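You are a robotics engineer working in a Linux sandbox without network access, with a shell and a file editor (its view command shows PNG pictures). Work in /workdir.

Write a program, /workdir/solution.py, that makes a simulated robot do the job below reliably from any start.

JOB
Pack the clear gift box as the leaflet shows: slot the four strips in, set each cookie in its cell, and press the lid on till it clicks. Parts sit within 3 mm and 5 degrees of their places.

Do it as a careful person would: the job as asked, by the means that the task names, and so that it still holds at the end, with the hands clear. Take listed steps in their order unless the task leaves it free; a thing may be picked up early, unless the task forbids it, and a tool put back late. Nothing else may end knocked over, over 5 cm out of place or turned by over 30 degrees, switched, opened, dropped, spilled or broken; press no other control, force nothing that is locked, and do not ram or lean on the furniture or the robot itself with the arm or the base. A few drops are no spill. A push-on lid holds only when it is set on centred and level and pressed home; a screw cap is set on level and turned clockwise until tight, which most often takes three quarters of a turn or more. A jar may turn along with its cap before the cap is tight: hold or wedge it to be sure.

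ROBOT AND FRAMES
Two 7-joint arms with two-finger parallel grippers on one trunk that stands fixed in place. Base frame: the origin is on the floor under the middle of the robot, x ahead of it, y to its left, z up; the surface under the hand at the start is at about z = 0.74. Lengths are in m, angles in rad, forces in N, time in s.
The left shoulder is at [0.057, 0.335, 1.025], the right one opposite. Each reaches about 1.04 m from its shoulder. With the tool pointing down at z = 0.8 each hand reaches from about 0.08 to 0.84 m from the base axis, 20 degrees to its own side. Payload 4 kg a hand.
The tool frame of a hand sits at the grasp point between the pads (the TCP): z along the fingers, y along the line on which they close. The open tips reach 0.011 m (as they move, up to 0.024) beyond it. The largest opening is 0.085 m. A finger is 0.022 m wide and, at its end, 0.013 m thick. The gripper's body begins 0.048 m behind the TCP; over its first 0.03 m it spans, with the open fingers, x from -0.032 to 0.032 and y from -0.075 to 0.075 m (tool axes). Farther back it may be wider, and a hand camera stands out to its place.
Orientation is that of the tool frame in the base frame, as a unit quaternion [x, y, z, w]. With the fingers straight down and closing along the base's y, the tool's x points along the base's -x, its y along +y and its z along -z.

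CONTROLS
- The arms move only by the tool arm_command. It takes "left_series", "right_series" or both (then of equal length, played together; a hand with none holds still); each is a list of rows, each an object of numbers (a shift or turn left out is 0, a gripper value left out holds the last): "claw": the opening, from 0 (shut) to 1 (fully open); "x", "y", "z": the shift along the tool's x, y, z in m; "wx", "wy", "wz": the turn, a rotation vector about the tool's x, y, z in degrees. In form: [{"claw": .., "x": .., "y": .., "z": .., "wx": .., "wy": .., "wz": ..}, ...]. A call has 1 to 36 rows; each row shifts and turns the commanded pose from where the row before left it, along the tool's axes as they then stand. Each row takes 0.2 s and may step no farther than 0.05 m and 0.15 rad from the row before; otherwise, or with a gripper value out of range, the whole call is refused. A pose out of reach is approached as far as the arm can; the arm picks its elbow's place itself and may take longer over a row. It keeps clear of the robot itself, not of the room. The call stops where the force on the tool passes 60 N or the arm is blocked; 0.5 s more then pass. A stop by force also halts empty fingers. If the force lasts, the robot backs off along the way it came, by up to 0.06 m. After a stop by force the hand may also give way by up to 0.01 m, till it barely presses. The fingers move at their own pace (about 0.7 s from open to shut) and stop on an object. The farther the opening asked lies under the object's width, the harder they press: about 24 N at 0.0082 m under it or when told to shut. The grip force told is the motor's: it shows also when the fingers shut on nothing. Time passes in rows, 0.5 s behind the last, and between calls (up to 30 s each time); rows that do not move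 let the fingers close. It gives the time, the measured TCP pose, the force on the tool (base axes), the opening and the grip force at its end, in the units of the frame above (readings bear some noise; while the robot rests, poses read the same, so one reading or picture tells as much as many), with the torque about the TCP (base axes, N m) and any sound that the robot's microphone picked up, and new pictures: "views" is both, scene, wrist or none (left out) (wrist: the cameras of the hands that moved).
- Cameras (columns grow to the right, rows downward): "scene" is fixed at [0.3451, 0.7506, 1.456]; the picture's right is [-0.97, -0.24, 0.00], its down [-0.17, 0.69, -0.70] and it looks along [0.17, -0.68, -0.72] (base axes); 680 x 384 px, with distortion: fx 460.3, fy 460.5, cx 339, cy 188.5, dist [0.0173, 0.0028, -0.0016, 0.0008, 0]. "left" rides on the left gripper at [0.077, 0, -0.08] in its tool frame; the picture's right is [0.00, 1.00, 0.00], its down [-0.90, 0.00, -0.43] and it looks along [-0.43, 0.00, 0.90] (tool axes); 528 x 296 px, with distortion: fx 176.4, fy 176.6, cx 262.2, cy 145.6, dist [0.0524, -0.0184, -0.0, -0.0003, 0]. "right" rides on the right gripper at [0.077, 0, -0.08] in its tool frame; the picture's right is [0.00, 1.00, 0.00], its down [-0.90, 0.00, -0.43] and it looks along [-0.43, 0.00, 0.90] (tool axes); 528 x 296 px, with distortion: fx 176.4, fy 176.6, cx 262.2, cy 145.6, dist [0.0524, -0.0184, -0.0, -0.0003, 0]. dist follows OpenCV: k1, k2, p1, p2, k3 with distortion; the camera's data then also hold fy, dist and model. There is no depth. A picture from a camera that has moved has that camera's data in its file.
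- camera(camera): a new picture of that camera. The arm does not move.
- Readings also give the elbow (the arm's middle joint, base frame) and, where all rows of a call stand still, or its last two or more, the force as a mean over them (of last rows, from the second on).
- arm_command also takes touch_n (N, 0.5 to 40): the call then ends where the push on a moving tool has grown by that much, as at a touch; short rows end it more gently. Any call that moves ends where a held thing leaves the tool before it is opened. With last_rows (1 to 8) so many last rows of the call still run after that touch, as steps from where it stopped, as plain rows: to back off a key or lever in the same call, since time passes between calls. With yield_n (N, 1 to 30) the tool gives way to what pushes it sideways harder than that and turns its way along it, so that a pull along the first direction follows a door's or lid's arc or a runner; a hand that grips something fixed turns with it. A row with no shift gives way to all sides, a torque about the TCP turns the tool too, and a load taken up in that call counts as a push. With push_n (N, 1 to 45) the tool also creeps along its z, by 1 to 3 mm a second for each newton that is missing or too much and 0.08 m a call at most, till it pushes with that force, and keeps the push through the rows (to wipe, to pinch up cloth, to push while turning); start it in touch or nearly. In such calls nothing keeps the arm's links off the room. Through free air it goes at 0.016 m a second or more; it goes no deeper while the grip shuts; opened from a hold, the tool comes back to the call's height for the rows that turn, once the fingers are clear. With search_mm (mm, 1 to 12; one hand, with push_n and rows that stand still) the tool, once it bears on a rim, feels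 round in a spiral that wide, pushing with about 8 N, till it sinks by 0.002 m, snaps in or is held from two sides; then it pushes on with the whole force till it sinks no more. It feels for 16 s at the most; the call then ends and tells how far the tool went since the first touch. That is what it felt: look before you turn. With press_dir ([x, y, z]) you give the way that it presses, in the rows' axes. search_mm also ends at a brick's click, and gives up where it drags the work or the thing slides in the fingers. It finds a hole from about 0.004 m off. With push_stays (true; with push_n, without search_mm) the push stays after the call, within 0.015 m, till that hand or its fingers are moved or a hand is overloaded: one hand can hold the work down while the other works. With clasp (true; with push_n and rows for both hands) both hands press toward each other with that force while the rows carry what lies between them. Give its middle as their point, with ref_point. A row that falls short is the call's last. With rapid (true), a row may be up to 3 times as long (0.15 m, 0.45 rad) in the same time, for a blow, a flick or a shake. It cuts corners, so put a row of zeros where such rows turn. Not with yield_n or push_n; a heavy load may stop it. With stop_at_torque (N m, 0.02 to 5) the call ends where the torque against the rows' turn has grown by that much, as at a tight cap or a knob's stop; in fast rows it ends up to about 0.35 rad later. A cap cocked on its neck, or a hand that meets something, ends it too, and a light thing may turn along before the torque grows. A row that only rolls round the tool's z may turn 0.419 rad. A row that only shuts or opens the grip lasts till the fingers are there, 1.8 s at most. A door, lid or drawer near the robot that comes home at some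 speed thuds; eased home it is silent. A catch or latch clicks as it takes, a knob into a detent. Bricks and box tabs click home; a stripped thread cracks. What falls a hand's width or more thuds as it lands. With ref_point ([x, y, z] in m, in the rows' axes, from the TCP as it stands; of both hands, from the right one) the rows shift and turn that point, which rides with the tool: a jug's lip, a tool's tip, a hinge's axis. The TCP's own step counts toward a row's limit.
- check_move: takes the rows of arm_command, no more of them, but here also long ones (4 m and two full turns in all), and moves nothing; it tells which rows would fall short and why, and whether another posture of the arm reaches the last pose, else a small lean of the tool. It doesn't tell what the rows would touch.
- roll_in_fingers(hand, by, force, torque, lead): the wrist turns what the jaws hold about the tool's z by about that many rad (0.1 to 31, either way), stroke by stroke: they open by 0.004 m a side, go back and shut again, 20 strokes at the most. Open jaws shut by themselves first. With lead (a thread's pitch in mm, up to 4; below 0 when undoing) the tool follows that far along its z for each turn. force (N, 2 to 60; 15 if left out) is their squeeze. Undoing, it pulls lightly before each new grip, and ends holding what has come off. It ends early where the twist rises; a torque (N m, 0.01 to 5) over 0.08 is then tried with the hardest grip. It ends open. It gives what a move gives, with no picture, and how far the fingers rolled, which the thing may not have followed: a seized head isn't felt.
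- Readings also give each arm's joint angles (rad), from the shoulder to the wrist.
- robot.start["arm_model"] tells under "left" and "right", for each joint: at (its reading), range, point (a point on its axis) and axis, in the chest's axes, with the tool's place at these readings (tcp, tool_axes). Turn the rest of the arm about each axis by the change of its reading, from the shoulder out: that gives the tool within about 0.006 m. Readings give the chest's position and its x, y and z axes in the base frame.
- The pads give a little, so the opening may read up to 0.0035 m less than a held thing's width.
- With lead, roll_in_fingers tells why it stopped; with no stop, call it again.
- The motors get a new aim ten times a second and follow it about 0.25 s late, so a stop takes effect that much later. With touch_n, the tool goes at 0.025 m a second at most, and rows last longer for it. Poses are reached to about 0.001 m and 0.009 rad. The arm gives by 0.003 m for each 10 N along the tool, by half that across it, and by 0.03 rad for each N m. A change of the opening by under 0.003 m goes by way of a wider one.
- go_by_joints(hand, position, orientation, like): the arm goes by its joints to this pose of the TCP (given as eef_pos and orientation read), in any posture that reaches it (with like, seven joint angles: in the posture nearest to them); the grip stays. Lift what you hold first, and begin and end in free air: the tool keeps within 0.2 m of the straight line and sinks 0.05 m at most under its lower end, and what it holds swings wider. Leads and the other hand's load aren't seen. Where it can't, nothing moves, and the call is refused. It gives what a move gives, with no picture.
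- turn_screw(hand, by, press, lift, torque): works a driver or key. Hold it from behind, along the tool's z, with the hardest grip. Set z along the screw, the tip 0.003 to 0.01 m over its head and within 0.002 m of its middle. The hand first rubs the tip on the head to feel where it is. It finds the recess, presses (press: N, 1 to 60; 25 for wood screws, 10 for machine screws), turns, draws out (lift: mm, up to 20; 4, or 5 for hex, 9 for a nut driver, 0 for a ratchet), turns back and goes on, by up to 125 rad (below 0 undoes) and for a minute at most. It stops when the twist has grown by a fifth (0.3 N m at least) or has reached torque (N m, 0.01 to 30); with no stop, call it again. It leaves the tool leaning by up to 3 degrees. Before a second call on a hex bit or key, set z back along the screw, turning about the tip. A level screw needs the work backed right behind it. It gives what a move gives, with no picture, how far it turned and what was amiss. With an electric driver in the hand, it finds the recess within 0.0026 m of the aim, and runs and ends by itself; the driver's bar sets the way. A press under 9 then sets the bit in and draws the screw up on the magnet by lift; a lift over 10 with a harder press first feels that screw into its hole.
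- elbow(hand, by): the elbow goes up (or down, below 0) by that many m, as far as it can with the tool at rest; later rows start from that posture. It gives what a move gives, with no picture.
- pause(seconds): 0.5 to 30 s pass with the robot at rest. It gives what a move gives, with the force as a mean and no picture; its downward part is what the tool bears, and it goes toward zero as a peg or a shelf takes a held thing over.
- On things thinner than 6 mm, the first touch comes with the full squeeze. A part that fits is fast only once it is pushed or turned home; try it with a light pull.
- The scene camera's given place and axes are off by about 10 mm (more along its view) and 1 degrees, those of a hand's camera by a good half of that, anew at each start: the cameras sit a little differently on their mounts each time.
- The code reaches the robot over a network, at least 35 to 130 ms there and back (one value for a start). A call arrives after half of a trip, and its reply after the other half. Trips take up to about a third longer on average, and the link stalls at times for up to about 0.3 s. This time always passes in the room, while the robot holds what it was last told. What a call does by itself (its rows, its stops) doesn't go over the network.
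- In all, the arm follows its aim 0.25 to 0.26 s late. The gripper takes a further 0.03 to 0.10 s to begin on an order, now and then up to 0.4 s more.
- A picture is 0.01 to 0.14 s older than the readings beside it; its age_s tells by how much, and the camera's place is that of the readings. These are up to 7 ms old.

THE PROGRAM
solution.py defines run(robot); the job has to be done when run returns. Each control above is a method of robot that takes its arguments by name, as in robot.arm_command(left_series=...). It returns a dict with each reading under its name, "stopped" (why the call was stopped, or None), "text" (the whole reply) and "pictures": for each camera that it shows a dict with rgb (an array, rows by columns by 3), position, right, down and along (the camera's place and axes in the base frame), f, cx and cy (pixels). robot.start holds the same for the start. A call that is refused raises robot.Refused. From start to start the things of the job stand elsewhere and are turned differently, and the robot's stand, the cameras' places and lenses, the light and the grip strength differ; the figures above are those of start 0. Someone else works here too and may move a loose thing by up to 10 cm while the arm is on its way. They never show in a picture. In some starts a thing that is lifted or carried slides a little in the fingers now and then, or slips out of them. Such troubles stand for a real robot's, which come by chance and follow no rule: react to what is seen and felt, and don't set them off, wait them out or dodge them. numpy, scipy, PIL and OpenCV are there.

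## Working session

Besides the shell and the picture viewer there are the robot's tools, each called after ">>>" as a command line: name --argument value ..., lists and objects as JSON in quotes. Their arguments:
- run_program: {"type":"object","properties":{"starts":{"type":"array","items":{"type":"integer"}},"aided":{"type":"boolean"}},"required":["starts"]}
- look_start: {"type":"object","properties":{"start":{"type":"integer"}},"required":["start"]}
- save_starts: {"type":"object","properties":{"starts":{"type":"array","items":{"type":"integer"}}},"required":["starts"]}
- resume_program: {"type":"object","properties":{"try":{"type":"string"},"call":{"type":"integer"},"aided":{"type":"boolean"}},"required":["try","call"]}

Start 0 reads:
time: 0.0
left_eef_pos: [0.4802, 0.2547, 1.023]
left_orientation: [0.0, 1.0, 0.0, 0.0]
left_wrist_force: [-0.3, 0.2, -0.3]
left_wrist_torque: [0.02, 0.02, 0.02]
left_grip_width: 0.0852
left_finger_force: 0.2
left_joint angles: [-0.522, 0.522, -1.103, 1.543, 0.471, 1.368, 2.519]
left_elbow: [0.2316, 0.4428, 1.3923]
right_eef_pos: [0.5237, -0.1443, 1.0038]
right_orientation: [0.0, 1.0, 0.002, 0.0]
right_wrist_force: [1.2, -0.7, 0.8]
right_wrist_torque: [-0.02, 0.01, -0.03]
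right_grip_width: 0.0853
right_finger_force: 0.0
right_joint angles: [-0.024, 0.583, -0.705, 1.337, 0.372, 1.353, 2.466]
right_elbow: [0.2896, -0.3459, 1.3767]
chest position: [-0.0, 0.0001, 1.0248]
chest axes: [[1.0, -0.0002, 0.0], [0.0002, 1.0, 0.0], [0.0, 0.0, 1.0]]
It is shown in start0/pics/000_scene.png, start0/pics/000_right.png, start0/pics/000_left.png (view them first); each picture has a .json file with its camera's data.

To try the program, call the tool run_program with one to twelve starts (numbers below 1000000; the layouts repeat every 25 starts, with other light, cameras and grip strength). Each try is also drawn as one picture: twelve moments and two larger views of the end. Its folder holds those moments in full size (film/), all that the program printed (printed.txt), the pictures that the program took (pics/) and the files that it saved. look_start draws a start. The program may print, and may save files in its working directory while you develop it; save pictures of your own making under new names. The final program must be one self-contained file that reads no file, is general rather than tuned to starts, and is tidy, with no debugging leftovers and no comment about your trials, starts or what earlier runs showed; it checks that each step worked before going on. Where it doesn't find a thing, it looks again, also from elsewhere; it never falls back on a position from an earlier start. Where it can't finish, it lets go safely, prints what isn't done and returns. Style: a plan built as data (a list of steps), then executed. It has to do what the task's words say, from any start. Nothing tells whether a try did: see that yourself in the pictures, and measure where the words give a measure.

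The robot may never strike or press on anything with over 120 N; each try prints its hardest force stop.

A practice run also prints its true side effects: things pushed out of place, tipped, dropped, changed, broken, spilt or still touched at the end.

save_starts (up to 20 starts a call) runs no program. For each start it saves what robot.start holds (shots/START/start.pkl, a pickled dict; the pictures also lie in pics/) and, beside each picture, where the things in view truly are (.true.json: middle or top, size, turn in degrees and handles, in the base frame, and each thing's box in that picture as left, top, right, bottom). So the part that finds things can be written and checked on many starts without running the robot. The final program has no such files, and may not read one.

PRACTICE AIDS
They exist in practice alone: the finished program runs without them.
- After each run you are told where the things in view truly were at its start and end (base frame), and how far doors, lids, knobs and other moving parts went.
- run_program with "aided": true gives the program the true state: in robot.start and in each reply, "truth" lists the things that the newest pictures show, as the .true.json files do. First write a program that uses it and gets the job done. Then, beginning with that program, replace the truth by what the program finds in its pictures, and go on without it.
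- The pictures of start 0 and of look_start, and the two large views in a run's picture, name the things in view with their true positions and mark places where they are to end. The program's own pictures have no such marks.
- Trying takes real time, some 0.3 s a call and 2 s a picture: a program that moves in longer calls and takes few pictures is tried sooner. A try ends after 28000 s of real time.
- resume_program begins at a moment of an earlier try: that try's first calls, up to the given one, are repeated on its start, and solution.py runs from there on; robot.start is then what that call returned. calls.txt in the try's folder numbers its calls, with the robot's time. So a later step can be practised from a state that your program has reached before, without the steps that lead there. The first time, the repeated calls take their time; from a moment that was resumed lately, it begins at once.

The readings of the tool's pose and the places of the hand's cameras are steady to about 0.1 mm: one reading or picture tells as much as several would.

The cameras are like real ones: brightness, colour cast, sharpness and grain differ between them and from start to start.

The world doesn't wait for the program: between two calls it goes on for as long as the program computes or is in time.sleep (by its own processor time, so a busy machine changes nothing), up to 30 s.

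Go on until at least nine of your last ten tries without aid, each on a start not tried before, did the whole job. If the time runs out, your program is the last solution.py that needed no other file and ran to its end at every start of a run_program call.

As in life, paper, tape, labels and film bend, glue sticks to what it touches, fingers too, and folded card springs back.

```bash
cd /workdir; ls -laR . | head -50; cat start0/pics/*.json; nproc; free -g; python3 -c "import cv2, numpy, scipy; print(cv2.__version__, numpy.__version__, scipy.__version__)"; python3 --version
```

```text
.:
total 16
drwxr-xr-x  4 agent agent 4096 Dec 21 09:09 .
drwxr-xr-x 22 root  root  4096 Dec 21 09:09 ..
drwxr-xr-x  2 agent agent 4096 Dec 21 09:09 pics
drwxr-xr-x  3 agent agent 4096 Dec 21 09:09 start0

./pics:
total 8
drwxr-xr-x 2 agent agent 4096 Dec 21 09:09 .
drwxr-xr-x 4 agent agent 4096 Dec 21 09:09 ..

./start0:
total 12
drwxr-xr-x 3 agent agent 4096 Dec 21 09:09 .
drwxr-xr-x 4 agent agent 4096 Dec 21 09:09 ..
drwxr-xr-x 2 agent agent 4096 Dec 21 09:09 pics

./start0/pics:
total 872
drwxr-xr-x 2 agent agent   4096 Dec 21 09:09 .
drwxr-xr-x 3 agent agent   4096 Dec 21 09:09 ..
-rw-r--r-- 1 agent agent    274 Jan  1  1970 000_left.json
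-rw-r--r-- 1 agent agent 245914 Jan  1  1970 000_left.png
-rw-r--r-- 1 agent agent    273 Jan  1  1970 000_right.json
-rw-r--r-- 1 agent agent 236810 Jan  1  1970 000_right.png
-rw-r--r-- 1 agent agent    276 Jan  1  1970 000_scene.json
-rw-r--r-- 1 agent agent 382836 Jan  1  1970 000_scene.png
{"position": [0.4028, 0.2557, 1.1034], "right": [0.0013, 1.0, -0.0011], "down": [0.9028, -0.0007, 0.4302], "along": [0.4302, -0.0015, -0.9028], "f": 176.4, "cx": 262.2, "cy": 145.6, "fy": 176.6, "dist": [0.0524, -0.0184, -0.0, -0.0003, 0], "model": "radial", "age_s": 0.022}{"position": [0.4478, -0.1445, 1.0832], "right": [0.0001, 1.0, 0.0016], "down": [0.9028, -0.0007, 0.4302], "along": [0.4302, 0.0014, -0.9028], "f": 176.4, "cx": 262.2, "cy": 145.6, "fy": 176.6, "dist": [0.0524, -0.0184, -0.0, -0.0003, 0], "model": "radial", "age_s": 0.014}{"position": [0.3451, 0.7506, 1.456], "right": [-0.9709, -0.2395, 0.0], "down": [-0.1714, 0.6948, -0.6985], "along": [0.1673, -0.6782, -0.7156], "f": 460.3, "cx": 339.0, "cy": 188.5, "fy": 460.5, "dist": [0.0173, 0.0028, -0.0016, 0.0008, 0], "model": "radial", "age_s": 0.111}2
               total        used        free      shared  buff/cache   available
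Mem:               3           0           3           0           0           3
Swap:              0           0           0
4.12.0 2.3.5 1.16.1
Python 3.13.15
```

View /workdir/start0/pics/000_scene.png

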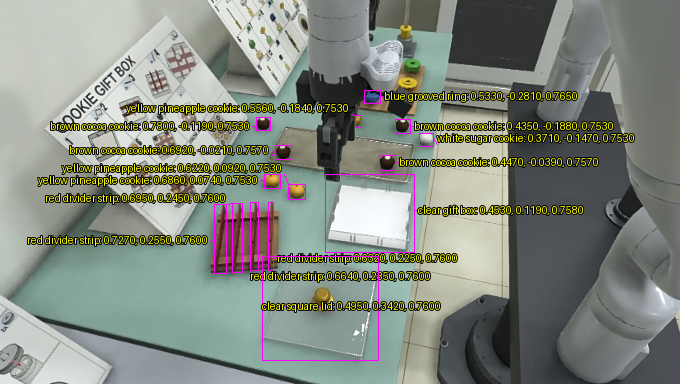

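View /workdir/start0/pics/000_right.png

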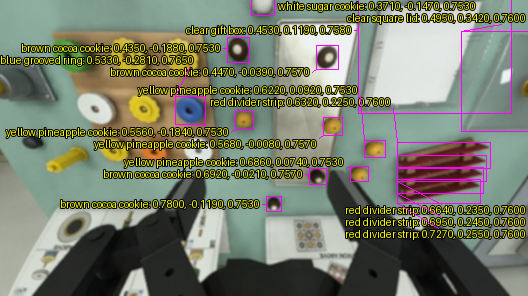

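View /workdir/start0/pics/000_left.png

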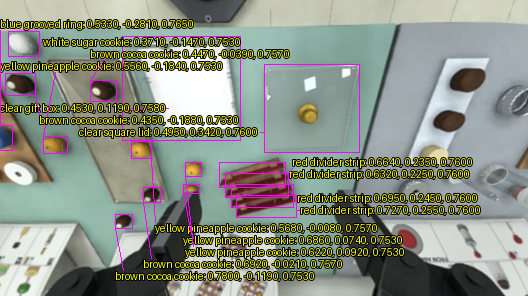

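>>> save_starts --starts '[0,1,2,3,4,5,6,7,8,9,10,11,12,13,14,15,16,17,18,19]'

```text
shots/0: start.pkl, pics/000_scene.true.json, pics/000_right.true.json, pics/000_left.true.json
shots/1: start.pkl, pics/000_scene.true.json, pics/000_right.true.json, pics/000_left.true.json
shots/2: start.pkl, pics/000_scene.true.json, pics/000_right.true.json, pics/000_left.true.json
shots/3: start.pkl, 
shots/4: start.pkl, pics/000_scene.true.json, pics/000_right.true.json, pics/000_left.true.json
shots/5: start.pkl, 
shots/6: start.pkl, 
shots/7: start.pkl, pics/000_scene.true.json, pics/000_right.true.json, pics/000_left.true.json
shots/8: start.pkl, pics/000_scene.true.json, pics/000_right.true.json, pics/000_left.true.json
shots/9: start.pkl, pics/000_scene.true.json, pics/000_right.true.json, pics/000_left.true.json
shots/10: start.pkl, pics/000_scene.true.json, pics/000_right.true.json, pics/000_left.true.json
shots/11: start.pkl, pics/000_scene.true.json, pics/000_right.true.json, pics/000_left.true.json
shots/12: start.pkl, pics/000_scene.true.json, pics/000_right.true.json, pics/000_left.true.json
shots/13: start.pkl, pics/000_scene.true.json, pics/000_right.true.json, pics/000_left.true.json
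shots/14: start.pkl, 
shots/15: start.pkl, pics/000_scene.true.json, pics/000_right.true.json, pics/000_left.true.json
shots/16: start.pkl, pics/000_scene.true.json, pics/000_right.true.json, pics/000_left.true.json
shots/17: start.pkl, pics/000_scene.true.json, pics/000_right.true.json, pics/000_left.true.json
shots/18: start.pkl, pics/000_scene.true.json, pics/000_right.true.json, pics/000_left.true.json
shots/19: start.pkl, pics/000_scene.true.json, pics/000_right.true.json, pics/000_left.true.json
```

>>> look_start --start 1

```text
time: 0.0
left_eef_pos: [0.4559, 0.0585, 1.0]
left_orientation: [0.0, 1.0, 0.0, 0.0]
left_wrist_force: [-0.8, 0.4, -0.5]
left_wrist_torque: [0.0, -0.02, 0.0]
left_grip_width: 0.0853
left_finger_force: 0.1
left_joint angles: [0.349, 0.476, -0.391, 1.424, 0.185, 1.276, 2.386]
left_elbow: [0.2385, 0.2714, 1.4001]
right_eef_pos: [0.4342, -0.3274, 1.0753]
right_orientation: [0.001, 1.0, 0.0, 0.001]
right_wrist_force: [0.6, 0.2, -0.4]
right_wrist_torque: [0.03, 0.0, 0.0]
right_grip_width: 0.0848
right_finger_force: 0.0
right_joint angles: [2.142, -0.698, 1.36, 1.623, 0.684, 1.663, 2.375]
right_elbow: [0.2102, -0.5481, 1.3518]
chest position: [-0.0, -0.0, 1.0247]
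chest axes: [[1.0, -0.0002, 0.0], [0.0002, 1.0, 0.0], [0.0, 0.0, 1.0]]
pictures: runs/002_start1/pics/000_scene.png, runs/002_start1/pics/000_right.png, runs/002_start1/pics/000_left.png
```

```bash
cd /workdir; ls shots/0 shots/0/pics shots/3 shots/3/pics; cat shots/0/pics/000_scene.true.json | python3 -m json.tool | head -150; python3 -c "
import pickle
d=pickle.load(open('shots/0/start.pkl','rb'))
for k,v in d.items():
    if k=='pictures':
        for c,p in v.items(): print(c,{a:(b if a!='rgb' else b.shape) for a,b in p.items()})
    else: print(k,v)
"
```

```text
shots/0:
pics
start.pkl

shots/0/pics:
000_left.json
000_left.png
000_left.true.json
000_right.json
000_right.png
000_right.true.json
000_scene.json
000_scene.png
000_scene.true.json

shots/3:
pics
start.pkl

shots/3/pics:
000_left.json
000_left.png
000_right.json
000_right.png
000_scene.json
000_scene.png
{
    "time_s": 0.0,
    "things": [
        {
            "name": "clear gift box",
            "centre": [
                0.453,
                0.119,
                0.758
            ],
            "size": [
                0.162,
                0.162,
                0.036
            ],
            "yaw": -87.0,
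            "tilt": 0,
            "foot_top_z": [
                0.74,
                0.776
            ],
            "box": [
                325,
                174,
                414,
                252
            ]
        },
        {
            "name": "red divider strip",
            "centre": [
                0.632,
                0.225,
                0.76
            ],
            "size": [
                0.154,
                0.003,
                0.024
            ],
            "yaw": -72.0,
            "tilt": 0,
            "foot_top_z": [
                0.748,
                0.772
            ],
            "box": [
                268,
                202,
                273,
                270
            ]
        },
        {
            "name": "red divider strip",
            "centre": [
                0.664,
                0.235,
                0.76
            ],
            "size": [
                0.154,
                0.003,
                0.024
            ],
            "yaw": -72.0,
            "tilt": 0,
            "foot_top_z": [
                0.748,
                0.772
            ],
            "box": [
                250,
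                202,
                258,
                270
            ]
        },
        {
            "name": "red divider strip",
            "centre": [
                0.695,
                0.245,
                0.76
            ],
            "size": [
                0.154,
                0.003,
                0.024
            ],
            "yaw": -72.0,
            "tilt": 180,
            "foot_top_z": [
                0.748,
                0.772
            ],
            "box": [
                232,
                203,
                242,
                272
            ]
        },
        {
            "name": "red divider strip",
            "centre": [
                0.727,
                0.255,
                0.76
            ],
            "size": [
                0.154,
                0.003,
                0.024
            ],
            "yaw": -72.0,
            "tilt": 180,
            "foot_top_z": [
                0.748,
                0.772
            ],
            "box": [
                214,
                204,
                226,
                273
            ]
        },
        {
            "name": "white sugar cookie",
            "centre": [
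                0.371,
                -0.147,
                0.753
            ],
            "size": [
                0.035,
                0.035,
                0.026
            ],
            "yaw": -7.0,
            "tilt": 0,
            "foot_top_z": [
                0.74,
                0.766
            ],
            "box": [
                419,
                133,
                433,
stopped None
text time: 0.0
left_eef_pos: [0.4802, 0.2547, 1.023]
left_orientation: [0.0, 1.0, 0.0, 0.0]
left_wrist_force: [-0.3, 0.2, -0.3]
left_wrist_torque: [0.02, 0.02, 0.02]
left_grip_width: 0.0852
left_finger_force: 0.2
left_joint angles: [-0.522, 0.522, -1.103, 1.543, 0.471, 1.368, 2.519]
left_elbow: [0.2316, 0.4428, 1.3923]
right_eef_pos: [0.5237, -0.1443, 1.0038]
right_orientation: [0.0, 1.0, 0.002, 0.0]
right_wrist_force: [1.2, -0.7, 0.8]
right_wrist_torque: [-0.02, 0.01, -0.03]
right_grip_width: 0.0853
right_finger_force: 0.0
right_joint angles: [-0.024, 0.583, -0.705, 1.337, 0.372, 1.353, 2.466]
right_elbow: [0.2896, -0.3459, 1.3767]
chest position: [-0.0, 0.0001, 1.0248]
chest axes: [[1.0, -0.0002, 0.0], [0.0002, 1.0, 0.0], [0.0, 0.0, 1.0]]
time 0.0
left_eef_pos [0.4802, 0.2547, 1.023]
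left_orientation [0.0, 1.0, 0.0, 0.0]
left_wrist_force [-0.3, 0.2, -0.3]
left_wrist_torque [0.02, 0.02, 0.02]
left_grip_width 0.0852
left_finger_force 0.2
left_joint angles [-0.522, 0.522, -1.103, 1.543, 0.471, 1.368, 2.519]
left_elbow [0.2316, 0.4428, 1.3923]
right_eef_pos [0.5237, -0.1443, 1.0038]
right_orientation [0.0, 1.0, 0.002, 0.0]
right_wrist_force [1.2, -0.7, 0.8]
right_wrist_torque [-0.02, 0.01, -0.03]
right_grip_width 0.0853
right_finger_force 0.0
right_joint angles [-0.024, 0.583, -0.705, 1.337, 0.372, 1.353, 2.466]
right_elbow [0.2896, -0.3459, 1.3767]
chest position [-0.0, 0.0001, 1.0248]
chest axes [[1.0, -0.0002, 0.0], [0.0002, 1.0, 0.0], [0.0, 0.0, 1.0]]
scene {'position': array([0.3451, 0.7506, 1.456 ]), 'right': array([-0.9709, -0.2395,  0.    ]), 'down': array([-0.1714,  0.6948, -0.6985]), 'along': array([ 0.1673, -0.6782, -0.7156]), 'f': 460.3, 'cx': 339.0, 'cy': 188.5, 'fy': 460.5, 'dist': array([ 0.0173,  0.0028, -0.0016,  0.0008,  0.    ]), 'model': 'radial', 'age_s': 0.111, 'rgb': (384, 680, 3)}
right {'position': array([ 0.4478, -0.1445,  1.0832]), 'right': array([1.0e-04, 1.0e+00, 1.6e-03]), 'down': array([ 9.028e-01, -7.000e-04,  4.302e-01]), 'along': array([ 0.4302,  0.0014, -0.9028]), 'f': 176.4, 'cx': 262.2, 'cy': 145.6, 'fy': 176.6, 'dist': array([ 0.0524, -0.0184, -0.    , -0.0003,  0.    ]), 'model': 'radial', 'age_s': 0.014, 'rgb': (296, 528, 3)}
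left {'position': array([0.4028, 0.2557, 1.1034]), 'right': array([ 0.0013,  1.    , -0.0011]), 'down': array([ 9.028e-01, -7.000e-04,  4.302e-01]), 'along': array([ 0.4302, -0.0015, -0.9028]), 'f': 176.4, 'cx': 262.2, 'cy': 145.6, 'fy': 176.6, 'dist': array([ 0.0524, -0.0184, -0.    , -0.0003,  0.    ]), 'model': 'radial', 'age_s': 0.022, 'rgb': (296, 528, 3)}
arm_model {'left': {'at': [-0.52203, 0.52116, -1.10305, 1.54339, 0.47089, 1.36834, 2.51851], 'range': [[-3.05433, 3.05433], [-2.19911, 2.19911], [-3.05433, 3.05433], [0.03491, 2.53073], [-3.05433, 3.05433], [-2.04204, 2.04204], [-3.05433, 3.05433]], 'point': [[0.06, 0.33, -0.1284], [0.0573, 0.3347, 0.0], [0.1449, 0.3924, 0.1824], [0.2329, 0.4397, 0.3677], [0.3959, 0.3156, 0.3287], [0.4801, 0.2549, 0.3075], [0.48, 0.2547, 0.14]], 'axis': [[0.0, 0.0, -1.0], [-0.4986, 0.8668, 0.0], [0.4316, 0.2483, 0.8672], [0.4461, 0.7768, -0.4444], [0.7956, -0.5717, -0.2007], [0.5835, 0.8121, 0.0001], [0.0003, -0.0001, -1.0]], 'slides': [False, False, False, False, False, False, False], 'tcp': [0.48, 0.2547, -0.002], 'tool_axes': [[-1.0, 0.0001, -0.0003], [0.0001, 1.0, -0.0001], [0.0003, -0.0001, -1.0]]}, 'right': {'at': [-0.02496, 0.58242, -0.70511, 1.33762, 0.37158, 1.3528, 2.46632], 'range': [[-3.05433, 3.05433], [-2.19911, 2.19911], [-3.05433, 3.05433], [0.03491, 2.53073], [-3.05433, 3.05433], [-2.04204, 2.04204], [-3.05433, 3.05433]], 'point': [[0.06, -0.33, -0.1284], [0.0599, -0.3354, 0.0], [0.1754, -0.3446, 0.1757], [0.2877, -0.3426, 0.3537], [0.4431, -0.2102, 0.3112], [0.5237, -0.1452, 0.2885], [0.5236, -0.1446, 0.1211]], 'axis': [[0.0, 0.0, 1.0], [0.025, 0.9997, 0.0], [-0.5498, 0.0137, -0.8352], [-0.522, 0.7749, 0.3565], [-0.7615, -0.6117, 0.2145], [-0.6259, 0.7799, 0.0019], [-0.0002, -0.0026, 1.0]], 'slides': [False, False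, False, False, False, False, False], 'tcp': [0.5236, -0.1443, -0.021], 'tool_axes': [[-1.0, -0.001, -0.0002], [-0.001, 1.0, 0.0026], [0.0002, 0.0026, -1.0]]}}
```

>>> save_starts --starts '[20,21,22,23,24,25,26,27,28,29,30,31,32,33,34,35,36,37,38,39]'

```text
shots/20: start.pkl, pics/000_scene.true.json, pics/000_right.true.json, pics/000_left.true.json
shots/21: start.pkl, pics/000_scene.true.json, pics/000_right.true.json, pics/000_left.true.json
shots/22: start.pkl, pics/000_scene.true.json, pics/000_right.true.json, pics/000_left.true.json
shots/23: start.pkl, 
shots/24: start.pkl, 
shots/25: start.pkl, pics/000_scene.true.json, pics/000_right.true.json, pics/000_left.true.json
shots/26: start.pkl, pics/000_scene.true.json, pics/000_right.true.json, pics/000_left.true.json
shots/27: start.pkl, pics/000_scene.true.json, pics/000_right.true.json, pics/000_left.true.json
shots/28: start.pkl, 
shots/29: start.pkl, pics/000_scene.true.json, pics/000_right.true.json, pics/000_left.true.json
shots/30: start.pkl, 
shots/31: start.pkl, 
shots/32: start.pkl, pics/000_scene.true.json, pics/000_right.true.json, pics/000_left.true.json
shots/33: start.pkl, pics/000_scene.true.json, pics/000_right.true.json, pics/000_left.true.json
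shots/34: start.pkl, pics/000_scene.true.json, pics/000_right.true.json, pics/000_left.true.json
shots/35: start.pkl, pics/000_scene.true.json, pics/000_right.true.json, pics/000_left.true.json
shots/36: start.pkl, pics/000_scene.true.json, pics/000_right.true.json, pics/000_left.true.json
shots/37: start.pkl, pics/000_scene.true.json, pics/000_right.true.json, pics/000_left.true.json
shots/38: start.pkl, pics/000_scene.true.json, pics/000_right.true.json, pics/000_left.true.json
shots/39: start.pkl, 
```

```bash
cd /workdir; mkdir -p dev; cat > dev/truth.py <<'E'
import json,glob,os,sys
def truth(s):
    T={}
    out=[]
    for c in ['scene','left','right']:
        f=f'/workdir/shots/{s}/pics/000_{c}.true.json'
        if not os.path.exists(f): return None
        d=json.load(open(f))
        for t in d['things']:
            k=(t['name'],tuple(t['centre']) if 'centre' in t else None)
            if k not in T: T[k]=t; out.append(t)
    return out
if __name__=='__main__':
    for s in sys.argv[1:]:
        print('==',s)
        for t in truth(s) or []:
            print({k:v for k,v in t.items() if k!='box'})
E
python3 dev/truth.py 0 1 2 25; python3 -c "
import json
d=json.load(open('shots/0/pics/000_scene.true.json'))
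print({k:v for k,v in d.items() if k!='things'})"
```

```text
== 0
{'name': 'clear gift box', 'centre': [0.453, 0.119, 0.758], 'size': [0.162, 0.162, 0.036], 'yaw': -87.0, 'tilt': 0, 'foot_top_z': [0.74, 0.776]}
{'name': 'red divider strip', 'centre': [0.632, 0.225, 0.76], 'size': [0.154, 0.003, 0.024], 'yaw': -72.0, 'tilt': 0, 'foot_top_z': [0.748, 0.772]}
{'name': 'red divider strip', 'centre': [0.664, 0.235, 0.76], 'size': [0.154, 0.003, 0.024], 'yaw': -72.0, 'tilt': 0, 'foot_top_z': [0.748, 0.772]}
{'name': 'red divider strip', 'centre': [0.695, 0.245, 0.76], 'size': [0.154, 0.003, 0.024], 'yaw': -72.0, 'tilt': 180, 'foot_top_z': [0.748, 0.772]}
{'name': 'red divider strip', 'centre': [0.727, 0.255, 0.76], 'size': [0.154, 0.003, 0.024], 'yaw': -72.0, 'tilt': 180, 'foot_top_z': [0.748, 0.772]}
{'name': 'white sugar cookie', 'centre': [0.371, -0.147, 0.753], 'size': [0.035, 0.035, 0.026], 'yaw': -7.0, 'tilt': 0, 'foot_top_z': [0.74, 0.766]}
{'name': 'yellow pineapple cookie', 'centre': [0.556, -0.184, 0.753], 'size': [0.035, 0.035, 0.026], 'yaw': 94.0, 'tilt': 0, 'foot_top_z': [0.74, 0.766]}
{'name': 'yellow pineapple cookie', 'centre': [0.568, -0.008, 0.757], 'size': [0.035, 0.035, 0.026], 'yaw': -157.0, 'tilt': 0, 'foot_top_z': [0.744, 0.77]}
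{'name': 'yellow pineapple cookie', 'centre': [0.686, 0.074, 0.753], 'size': [0.035, 0.035, 0.026], 'yaw': -41.0, 'tilt': 0, 'foot_top_z': [0.74, 0.766]}
{'name': 'yellow pineapple cookie', 'centre': [0.622, 0.092, 0.753], 'size': [0.035, 0.035, 0.026], 'yaw': 75.0, 'tilt': 0, 'foot_top_z': [0.74, 0.766]}
{'name': 'brown cocoa cookie', 'centre': [0.447, -0.039, 0.757], 'size': [0.035, 0.035, 0.026], 'yaw': 90.0, 'tilt': 0, 'foot_top_z': [0.744, 0.77]}
{'name': 'brown cocoa cookie', 'centre': [0.435, -0.188, 0.753], 'size': [0.035, 0.035, 0.026], 'yaw': -86.0, 'tilt': 0, 'foot_top_z': [0.74, 0.766]}
{'name': 'brown cocoa cookie', 'centre': [0.692, -0.021, 0.757], 'size': [0.035, 0.035, 0.026], 'yaw': 144.0, 'tilt': 0, 'foot_top_z': [0.744, 0.77]}
{'name': 'brown cocoa cookie', 'centre': [0.78, -0.119, 0.753], 'size': [0.035, 0.035, 0.026], 'yaw': -171.0, 'tilt': 0, 'foot_top_z': [0.74, 0.766]}
{'name': 'clear square lid', 'centre': [0.495, 0.342, 0.76], 'size': [0.169, 0.169, 0.04], 'yaw': 2.0, 'tilt': 0, 'foot_top_z': [0.74, 0.78]}
{'name': 'blue grooved ring', 'centre': [0.533, -0.281, 0.765], 'size': [0.048, 0.048, 0.018], 'yaw': -90.0, 'tilt': 0, 'foot_top_z': [0.756, 0.774]}
== 1
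{'name': 'clear gift box', 'centre': [0.358, -0.011, 0.758], 'size': [0.162, 0.162, 0.036], 'yaw': -90.0, 'tilt': 0, 'foot_top_z': [0.74, 0.776]}
{'name': 'red divider strip', 'centre': [0.521, 0.102, 0.76], 'size': [0.154, 0.003, 0.024], 'yaw': -76.0, 'tilt': 0, 'foot_top_z': [0.748, 0.772]}
{'name': 'red divider strip', 'centre': [0.553, 0.11, 0.76], 'size': [0.154, 0.003, 0.024], 'yaw': -76.0, 'tilt': 0, 'foot_top_z': [0.748, 0.772]}
{'name': 'red divider strip', 'centre': [0.585, 0.118, 0.76], 'size': [0.154, 0.003, 0.024], 'yaw': -76.0, 'tilt': 180, 'foot_top_z': [0.748, 0.772]}
{'name': 'red divider strip', 'centre': [0.617, 0.127, 0.76], 'size': [0.154, 0.003, 0.024], 'yaw': -76.0, 'tilt': 180, 'foot_top_z': [0.748, 0.772]}
{'name': 'white sugar cookie', 'centre': [0.499, -0.011, 0.753], 'size': [0.035, 0.035, 0.026], 'yaw': 19.0, 'tilt': 0, 'foot_top_z': [0.74, 0.766]}
{'name': 'yellow pineapple cookie', 'centre': [0.565, -0.187, 0.757], 'size': [0.035, 0.035, 0.026], 'yaw': -25.0, 'tilt': 0, 'foot_top_z': [0.744, 0.77]}
{'name': 'yellow pineapple cookie', 'centre': [0.381, -0.21, 0.757], 'size': [0.035, 0.035, 0.026], 'yaw': 165.0, 'tilt': 0, 'foot_top_z': [0.744, 0.77]}
{'name': 'yellow pineapple cookie', 'centre': [0.329, -0.327, 0.753], 'size': [0.035, 0.035, 0.026], 'yaw': -138.0, 'tilt': 0, 'foot_top_z': [0.74, 0.766]}
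{'name': 'yellow pineapple cookie', 'centre': [0.452, -0.181, 0.757], 'size': [0.035, 0.035, 0.026], 'yaw': -130.0, 'tilt': 0, 'foot_top_z': [0.744, 0.77]}
{'name': 'brown cocoa cookie', 'centre': [0.264, -0.259, 0.753], 'size': [0.035, 0.035, 0.026], 'yaw': 110.0, 'tilt': 0, 'foot_top_z': [0.74, 0.766]}
{'name': 'brown cocoa cookie', 'centre': [0.725, -0.28, 0.753], 'size': [0.035, 0.035, 0.026], 'yaw': -175.0, 'tilt': 0, 'foot_top_z': [0.74, 0.766]}
{'name': 'brown cocoa cookie', 'centre': [0.512, -0.331, 0.753], 'size': [0.035, 0.035, 0.026], 'yaw': 151.0, 'tilt': 0, 'foot_top_z': [0.74, 0.766]}
{'name': 'brown cocoa cookie', 'centre': [0.636, -0.327, 0.753], 'size': [0.035, 0.035, 0.026], 'yaw': -167.0, 'tilt': 0, 'foot_top_z': [0.74, 0.766]}
{'name': 'clear square lid', 'centre': [0.361, 0.188, 0.76], 'size': [0.169, 0.169, 0.04], 'yaw': -96.0, 'tilt': 0, 'foot_top_z': [0.74, 0.78]}
{'name': 'wooden strip rack', 'centre': [0.569, 0.114, 0.749], 'size': [0.14, 0.124, 0.018], 'yaw': -76.0, 'tilt': 0, 'foot_top_z': [0.74, 0.758]}
== 2
{'name': 'clear gift box', 'centre': [0.426, 0.082, 0.758], 'size': [0.162, 0.162, 0.036], 'yaw': -98.0, 'tilt': 0, 'foot_top_z': [0.74, 0.776]}
{'name': 'red divider strip', 'centre': [0.557, 0.163, 0.76], 'size': [0.154, 0.003, 0.024], 'yaw': -98.0, 'tilt': 0, 'foot_top_z': [0.748, 0.772]}
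{'name': 'red divider strip', 'centre': [0.59, 0.158, 0.76], 'size': [0.154, 0.003, 0.024], 'yaw': -98.0, 'tilt': 0, 'foot_top_z': [0.748, 0.772]}
{'name': 'red divider strip', 'centre': [0.623, 0.154, 0.76], 'size': [0.154, 0.003, 0.024], 'yaw': -98.0, 'tilt': 180, 'foot_top_z': [0.748, 0.772]}
{'name': 'red divider strip', 'centre': [0.655, 0.15, 0.76], 'size': [0.154, 0.003, 0.024], 'yaw': -98.0, 'tilt': 180, 'foot_top_z': [0.748, 0.772]}
{'name': 'white sugar cookie', 'centre': [0.494, -0.134, 0.757], 'size': [0.035, 0.035, 0.026], 'yaw': -116.0, 'tilt': 0, 'foot_top_z': [0.744, 0.77]}
{'name': 'yellow pineapple cookie', 'centre': [0.553, 0.038, 0.753], 'size': [0.035, 0.035, 0.026], 'yaw': -177.0, 'tilt': 0, 'foot_top_z': [0.74, 0.766]}
{'name': 'yellow pineapple cookie', 'centre': [0.372, -0.233, 0.753], 'size': [0.035, 0.035, 0.026], 'yaw': 81.0, 'tilt': 0, 'foot_top_z': [0.74, 0.766]}
{'name': 'yellow pineapple cookie', 'centre': [0.768, -0.179, 0.753], 'size': [0.035, 0.035, 0.026], 'yaw': -115.0, 'tilt': 0, 'foot_top_z': [0.74, 0.766]}
{'name': 'yellow pineapple cookie', 'centre': [0.549, -0.234, 0.753], 'size': [0.035, 0.035, 0.026], 'yaw': -146.0, 'tilt': 0, 'foot_top_z': [0.74, 0.766]}
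{'name': 'brown cocoa cookie', 'centre': [0.368, -0.091, 0.757], 'size': [0.035, 0.035, 0.026], 'yaw': 46.0, 'tilt': 0, 'foot_top_z': [0.744, 0.77]}
{'name': 'brown cocoa cookie', 'centre': [0.415, -0.153, 0.757], 'size': [0.035, 0.035, 0.026], 'yaw': 81.0, 'tilt': 0, 'foot_top_z': [0.744, 0.77]}
{'name': 'brown cocoa cookie', 'centre': [0.635, -0.248, 0.753], 'size': [0.035, 0.035, 0.026], 'yaw': -65.0, 'tilt': 0, 'foot_top_z': [0.74, 0.766]}
{'name': 'brown cocoa cookie', 'centre': [0.651, 0.015, 0.753], 'size': [0.035, 0.035, 0.026], 'yaw': -38.0, 'tilt': 0, 'foot_top_z': [0.74, 0.766]}
{'name': 'clear square lid', 'centre': [0.419, 0.302, 0.76], 'size': [0.169, 0.169, 0.04], 'yaw': 5.0, 'tilt': 0, 'foot_top_z': [0.74, 0.78]}
{'name': 'yellow fluted disc', 'centre': [0.397, -0.331, 0.761], 'size': [0.053, 0.053, 0.01], 'yaw': -90.0, 'tilt': 0, 'foot_top_z': [0.756, 0.766]}
== 25
{'name': 'clear gift box', 'centre': [0.453, 0.119, 0.758], 'size': [0.162, 0.162, 0.036], 'yaw': -87.0, 'tilt': 0, 'foot_top_z': [0.74, 0.776]}
{'name': 'red divider strip', 'centre': [0.632, 0.225, 0.76], 'size': [0.154, 0.003, 0.024], 'yaw': -72.0, 'tilt': 0, 'foot_top_z': [0.748, 0.772]}
{'name': 'red divider strip', 'centre': [0.664, 0.235, 0.76], 'size': [0.154, 0.003, 0.024], 'yaw': -72.0, 'tilt': 0, 'foot_top_z': [0.748, 0.772]}
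{'name': 'red divider strip', 'centre': [0.695, 0.245, 0.76], 'size': [0.154, 0.003, 0.024], 'yaw': -72.0, 'tilt': 180, 'foot_top_z': [0.748, 0.772]}
{'name': 'red divider strip', 'centre': [0.727, 0.255, 0.76], 'size': [0.154, 0.003, 0.024], 'yaw': -72.0, 'tilt': 180, 'foot_top_z': [0.748, 0.772]}
{'name': 'white sugar cookie', 'centre': [0.371, -0.147, 0.753], 'size': [0.035, 0.035, 0.026], 'yaw': -7.0, 'tilt': 0, 'foot_top_z': [0.74, 0.766]}
{'name': 'yellow pineapple cookie', 'centre': [0.556, -0.184, 0.753], 'size': [0.035, 0.035, 0.026], 'yaw': 94.0, 'tilt': 0, 'foot_top_z': [0.74, 0.766]}
{'name': 'yellow pineapple cookie', 'centre': [0.568, -0.008, 0.757], 'size': [0.035, 0.035, 0.026], 'yaw': -157.0, 'tilt': 0, 'foot_top_z': [0.744, 0.77]}
{'name': 'yellow pineapple cookie', 'centre': [0.686, 0.074, 0.753], 'size': [0.035, 0.035, 0.026], 'yaw': -41.0, 'tilt': 0, 'foot_top_z': [0.74, 0.766]}
{'name': 'yellow pineapple cookie', 'centre': [0.622, 0.092, 0.753], 'size': [0.035, 0.035, 0.026], 'yaw': 75.0, 'tilt': 0, 'foot_top_z': [0.74, 0.766]}
{'name': 'brown cocoa cookie', 'centre': [0.447, -0.039, 0.757], 'size': [0.035, 0.035, 0.026], 'yaw': 90.0, 'tilt': 0, 'foot_top_z': [0.744, 0.77]}
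{'name': 'brown cocoa cookie', 'centre': [0.435, -0.188, 0.753], 'size': [0.035, 0.035, 0.026], 'yaw': -86.0, 'tilt': 0, 'foot_top_z': [0.74, 0.766]}
{'name': 'brown cocoa cookie', 'centre': [0.692, -0.021, 0.757], 'size': [0.035, 0.035, 0.026], 'yaw': 144.0, 'tilt': 0, 'foot_top_z': [0.744, 0.77]}
{'name': 'brown cocoa cookie', 'centre': [0.78, -0.119, 0.753], 'size': [0.035, 0.035, 0.026], 'yaw': -171.0, 'tilt': 0, 'foot_top_z': [0.74, 0.766]}
{'name': 'clear square lid', 'centre': [0.495, 0.342, 0.76], 'size': [0.169, 0.169, 0.04], 'yaw': 2.0, 'tilt': 0, 'foot_top_z': [0.74, 0.78]}
{'name': 'blue grooved ring', 'centre': [0.533, -0.281, 0.765], 'size': [0.048, 0.048, 0.018], 'yaw': -90.0, 'tilt': 0, 'foot_top_z': [0.756, 0.774]}
{'time_s': 0.0}
```

```bash
cd /workdir; cat > dev/mont.py <<'E'
import cv2,numpy as np,sys
def mont(files,out,cols,scale=1.0,labels=None):
    ims=[]
    for i,f in enumerate(files):
        im=cv2.imread(f) if isinstance(f,str) else f.copy()
        if scale!=1: im=cv2.resize(im,None,fx=scale,fy=scale,interpolation=cv2.INTER_CUBIC if scale>1 else cv2.INTER_AREA)
        if labels: cv2.putText(im,str(labels[i]),(5,18),0,0.6,(0,0,255),2)
        ims.append(im)
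    h=max(i.shape[0] for i in ims);w=max(i.shape[1] for i in ims)
    rows=(len(ims)+cols-1)//cols
    M=np.zeros((rows*h,cols*w,3),np.uint8)
    for k,im in enumerate(ims):
        M[(k//cols)*h:(k//cols)*h+im.shape[0],(k%cols)*w:(k%cols)*w+im.shape[1]]=im
    cv2.imwrite(out,M)
E
python3 -c "
import sys; sys.path.insert(0,'dev')
from mont import *
S=list(range(0,9))
mont([f'shots/{s}/pics/000_scene.png' for s in S],'dev/m1.png',3,1,S)
S=list(range(9,18))
mont([f'shots/{s}/pics/000_scene.png' for s in S],'dev/m2.png',3,1,S)
S=list(range(18,27))
mont([f'shots/{s}/pics/000_scene.png' for s in S],'dev/m3.png',3,1,S)
mont(['shots/0/pics/000_scene.png'],'dev/m4.png',1,2.5)
"
```

```text
(no output)
```

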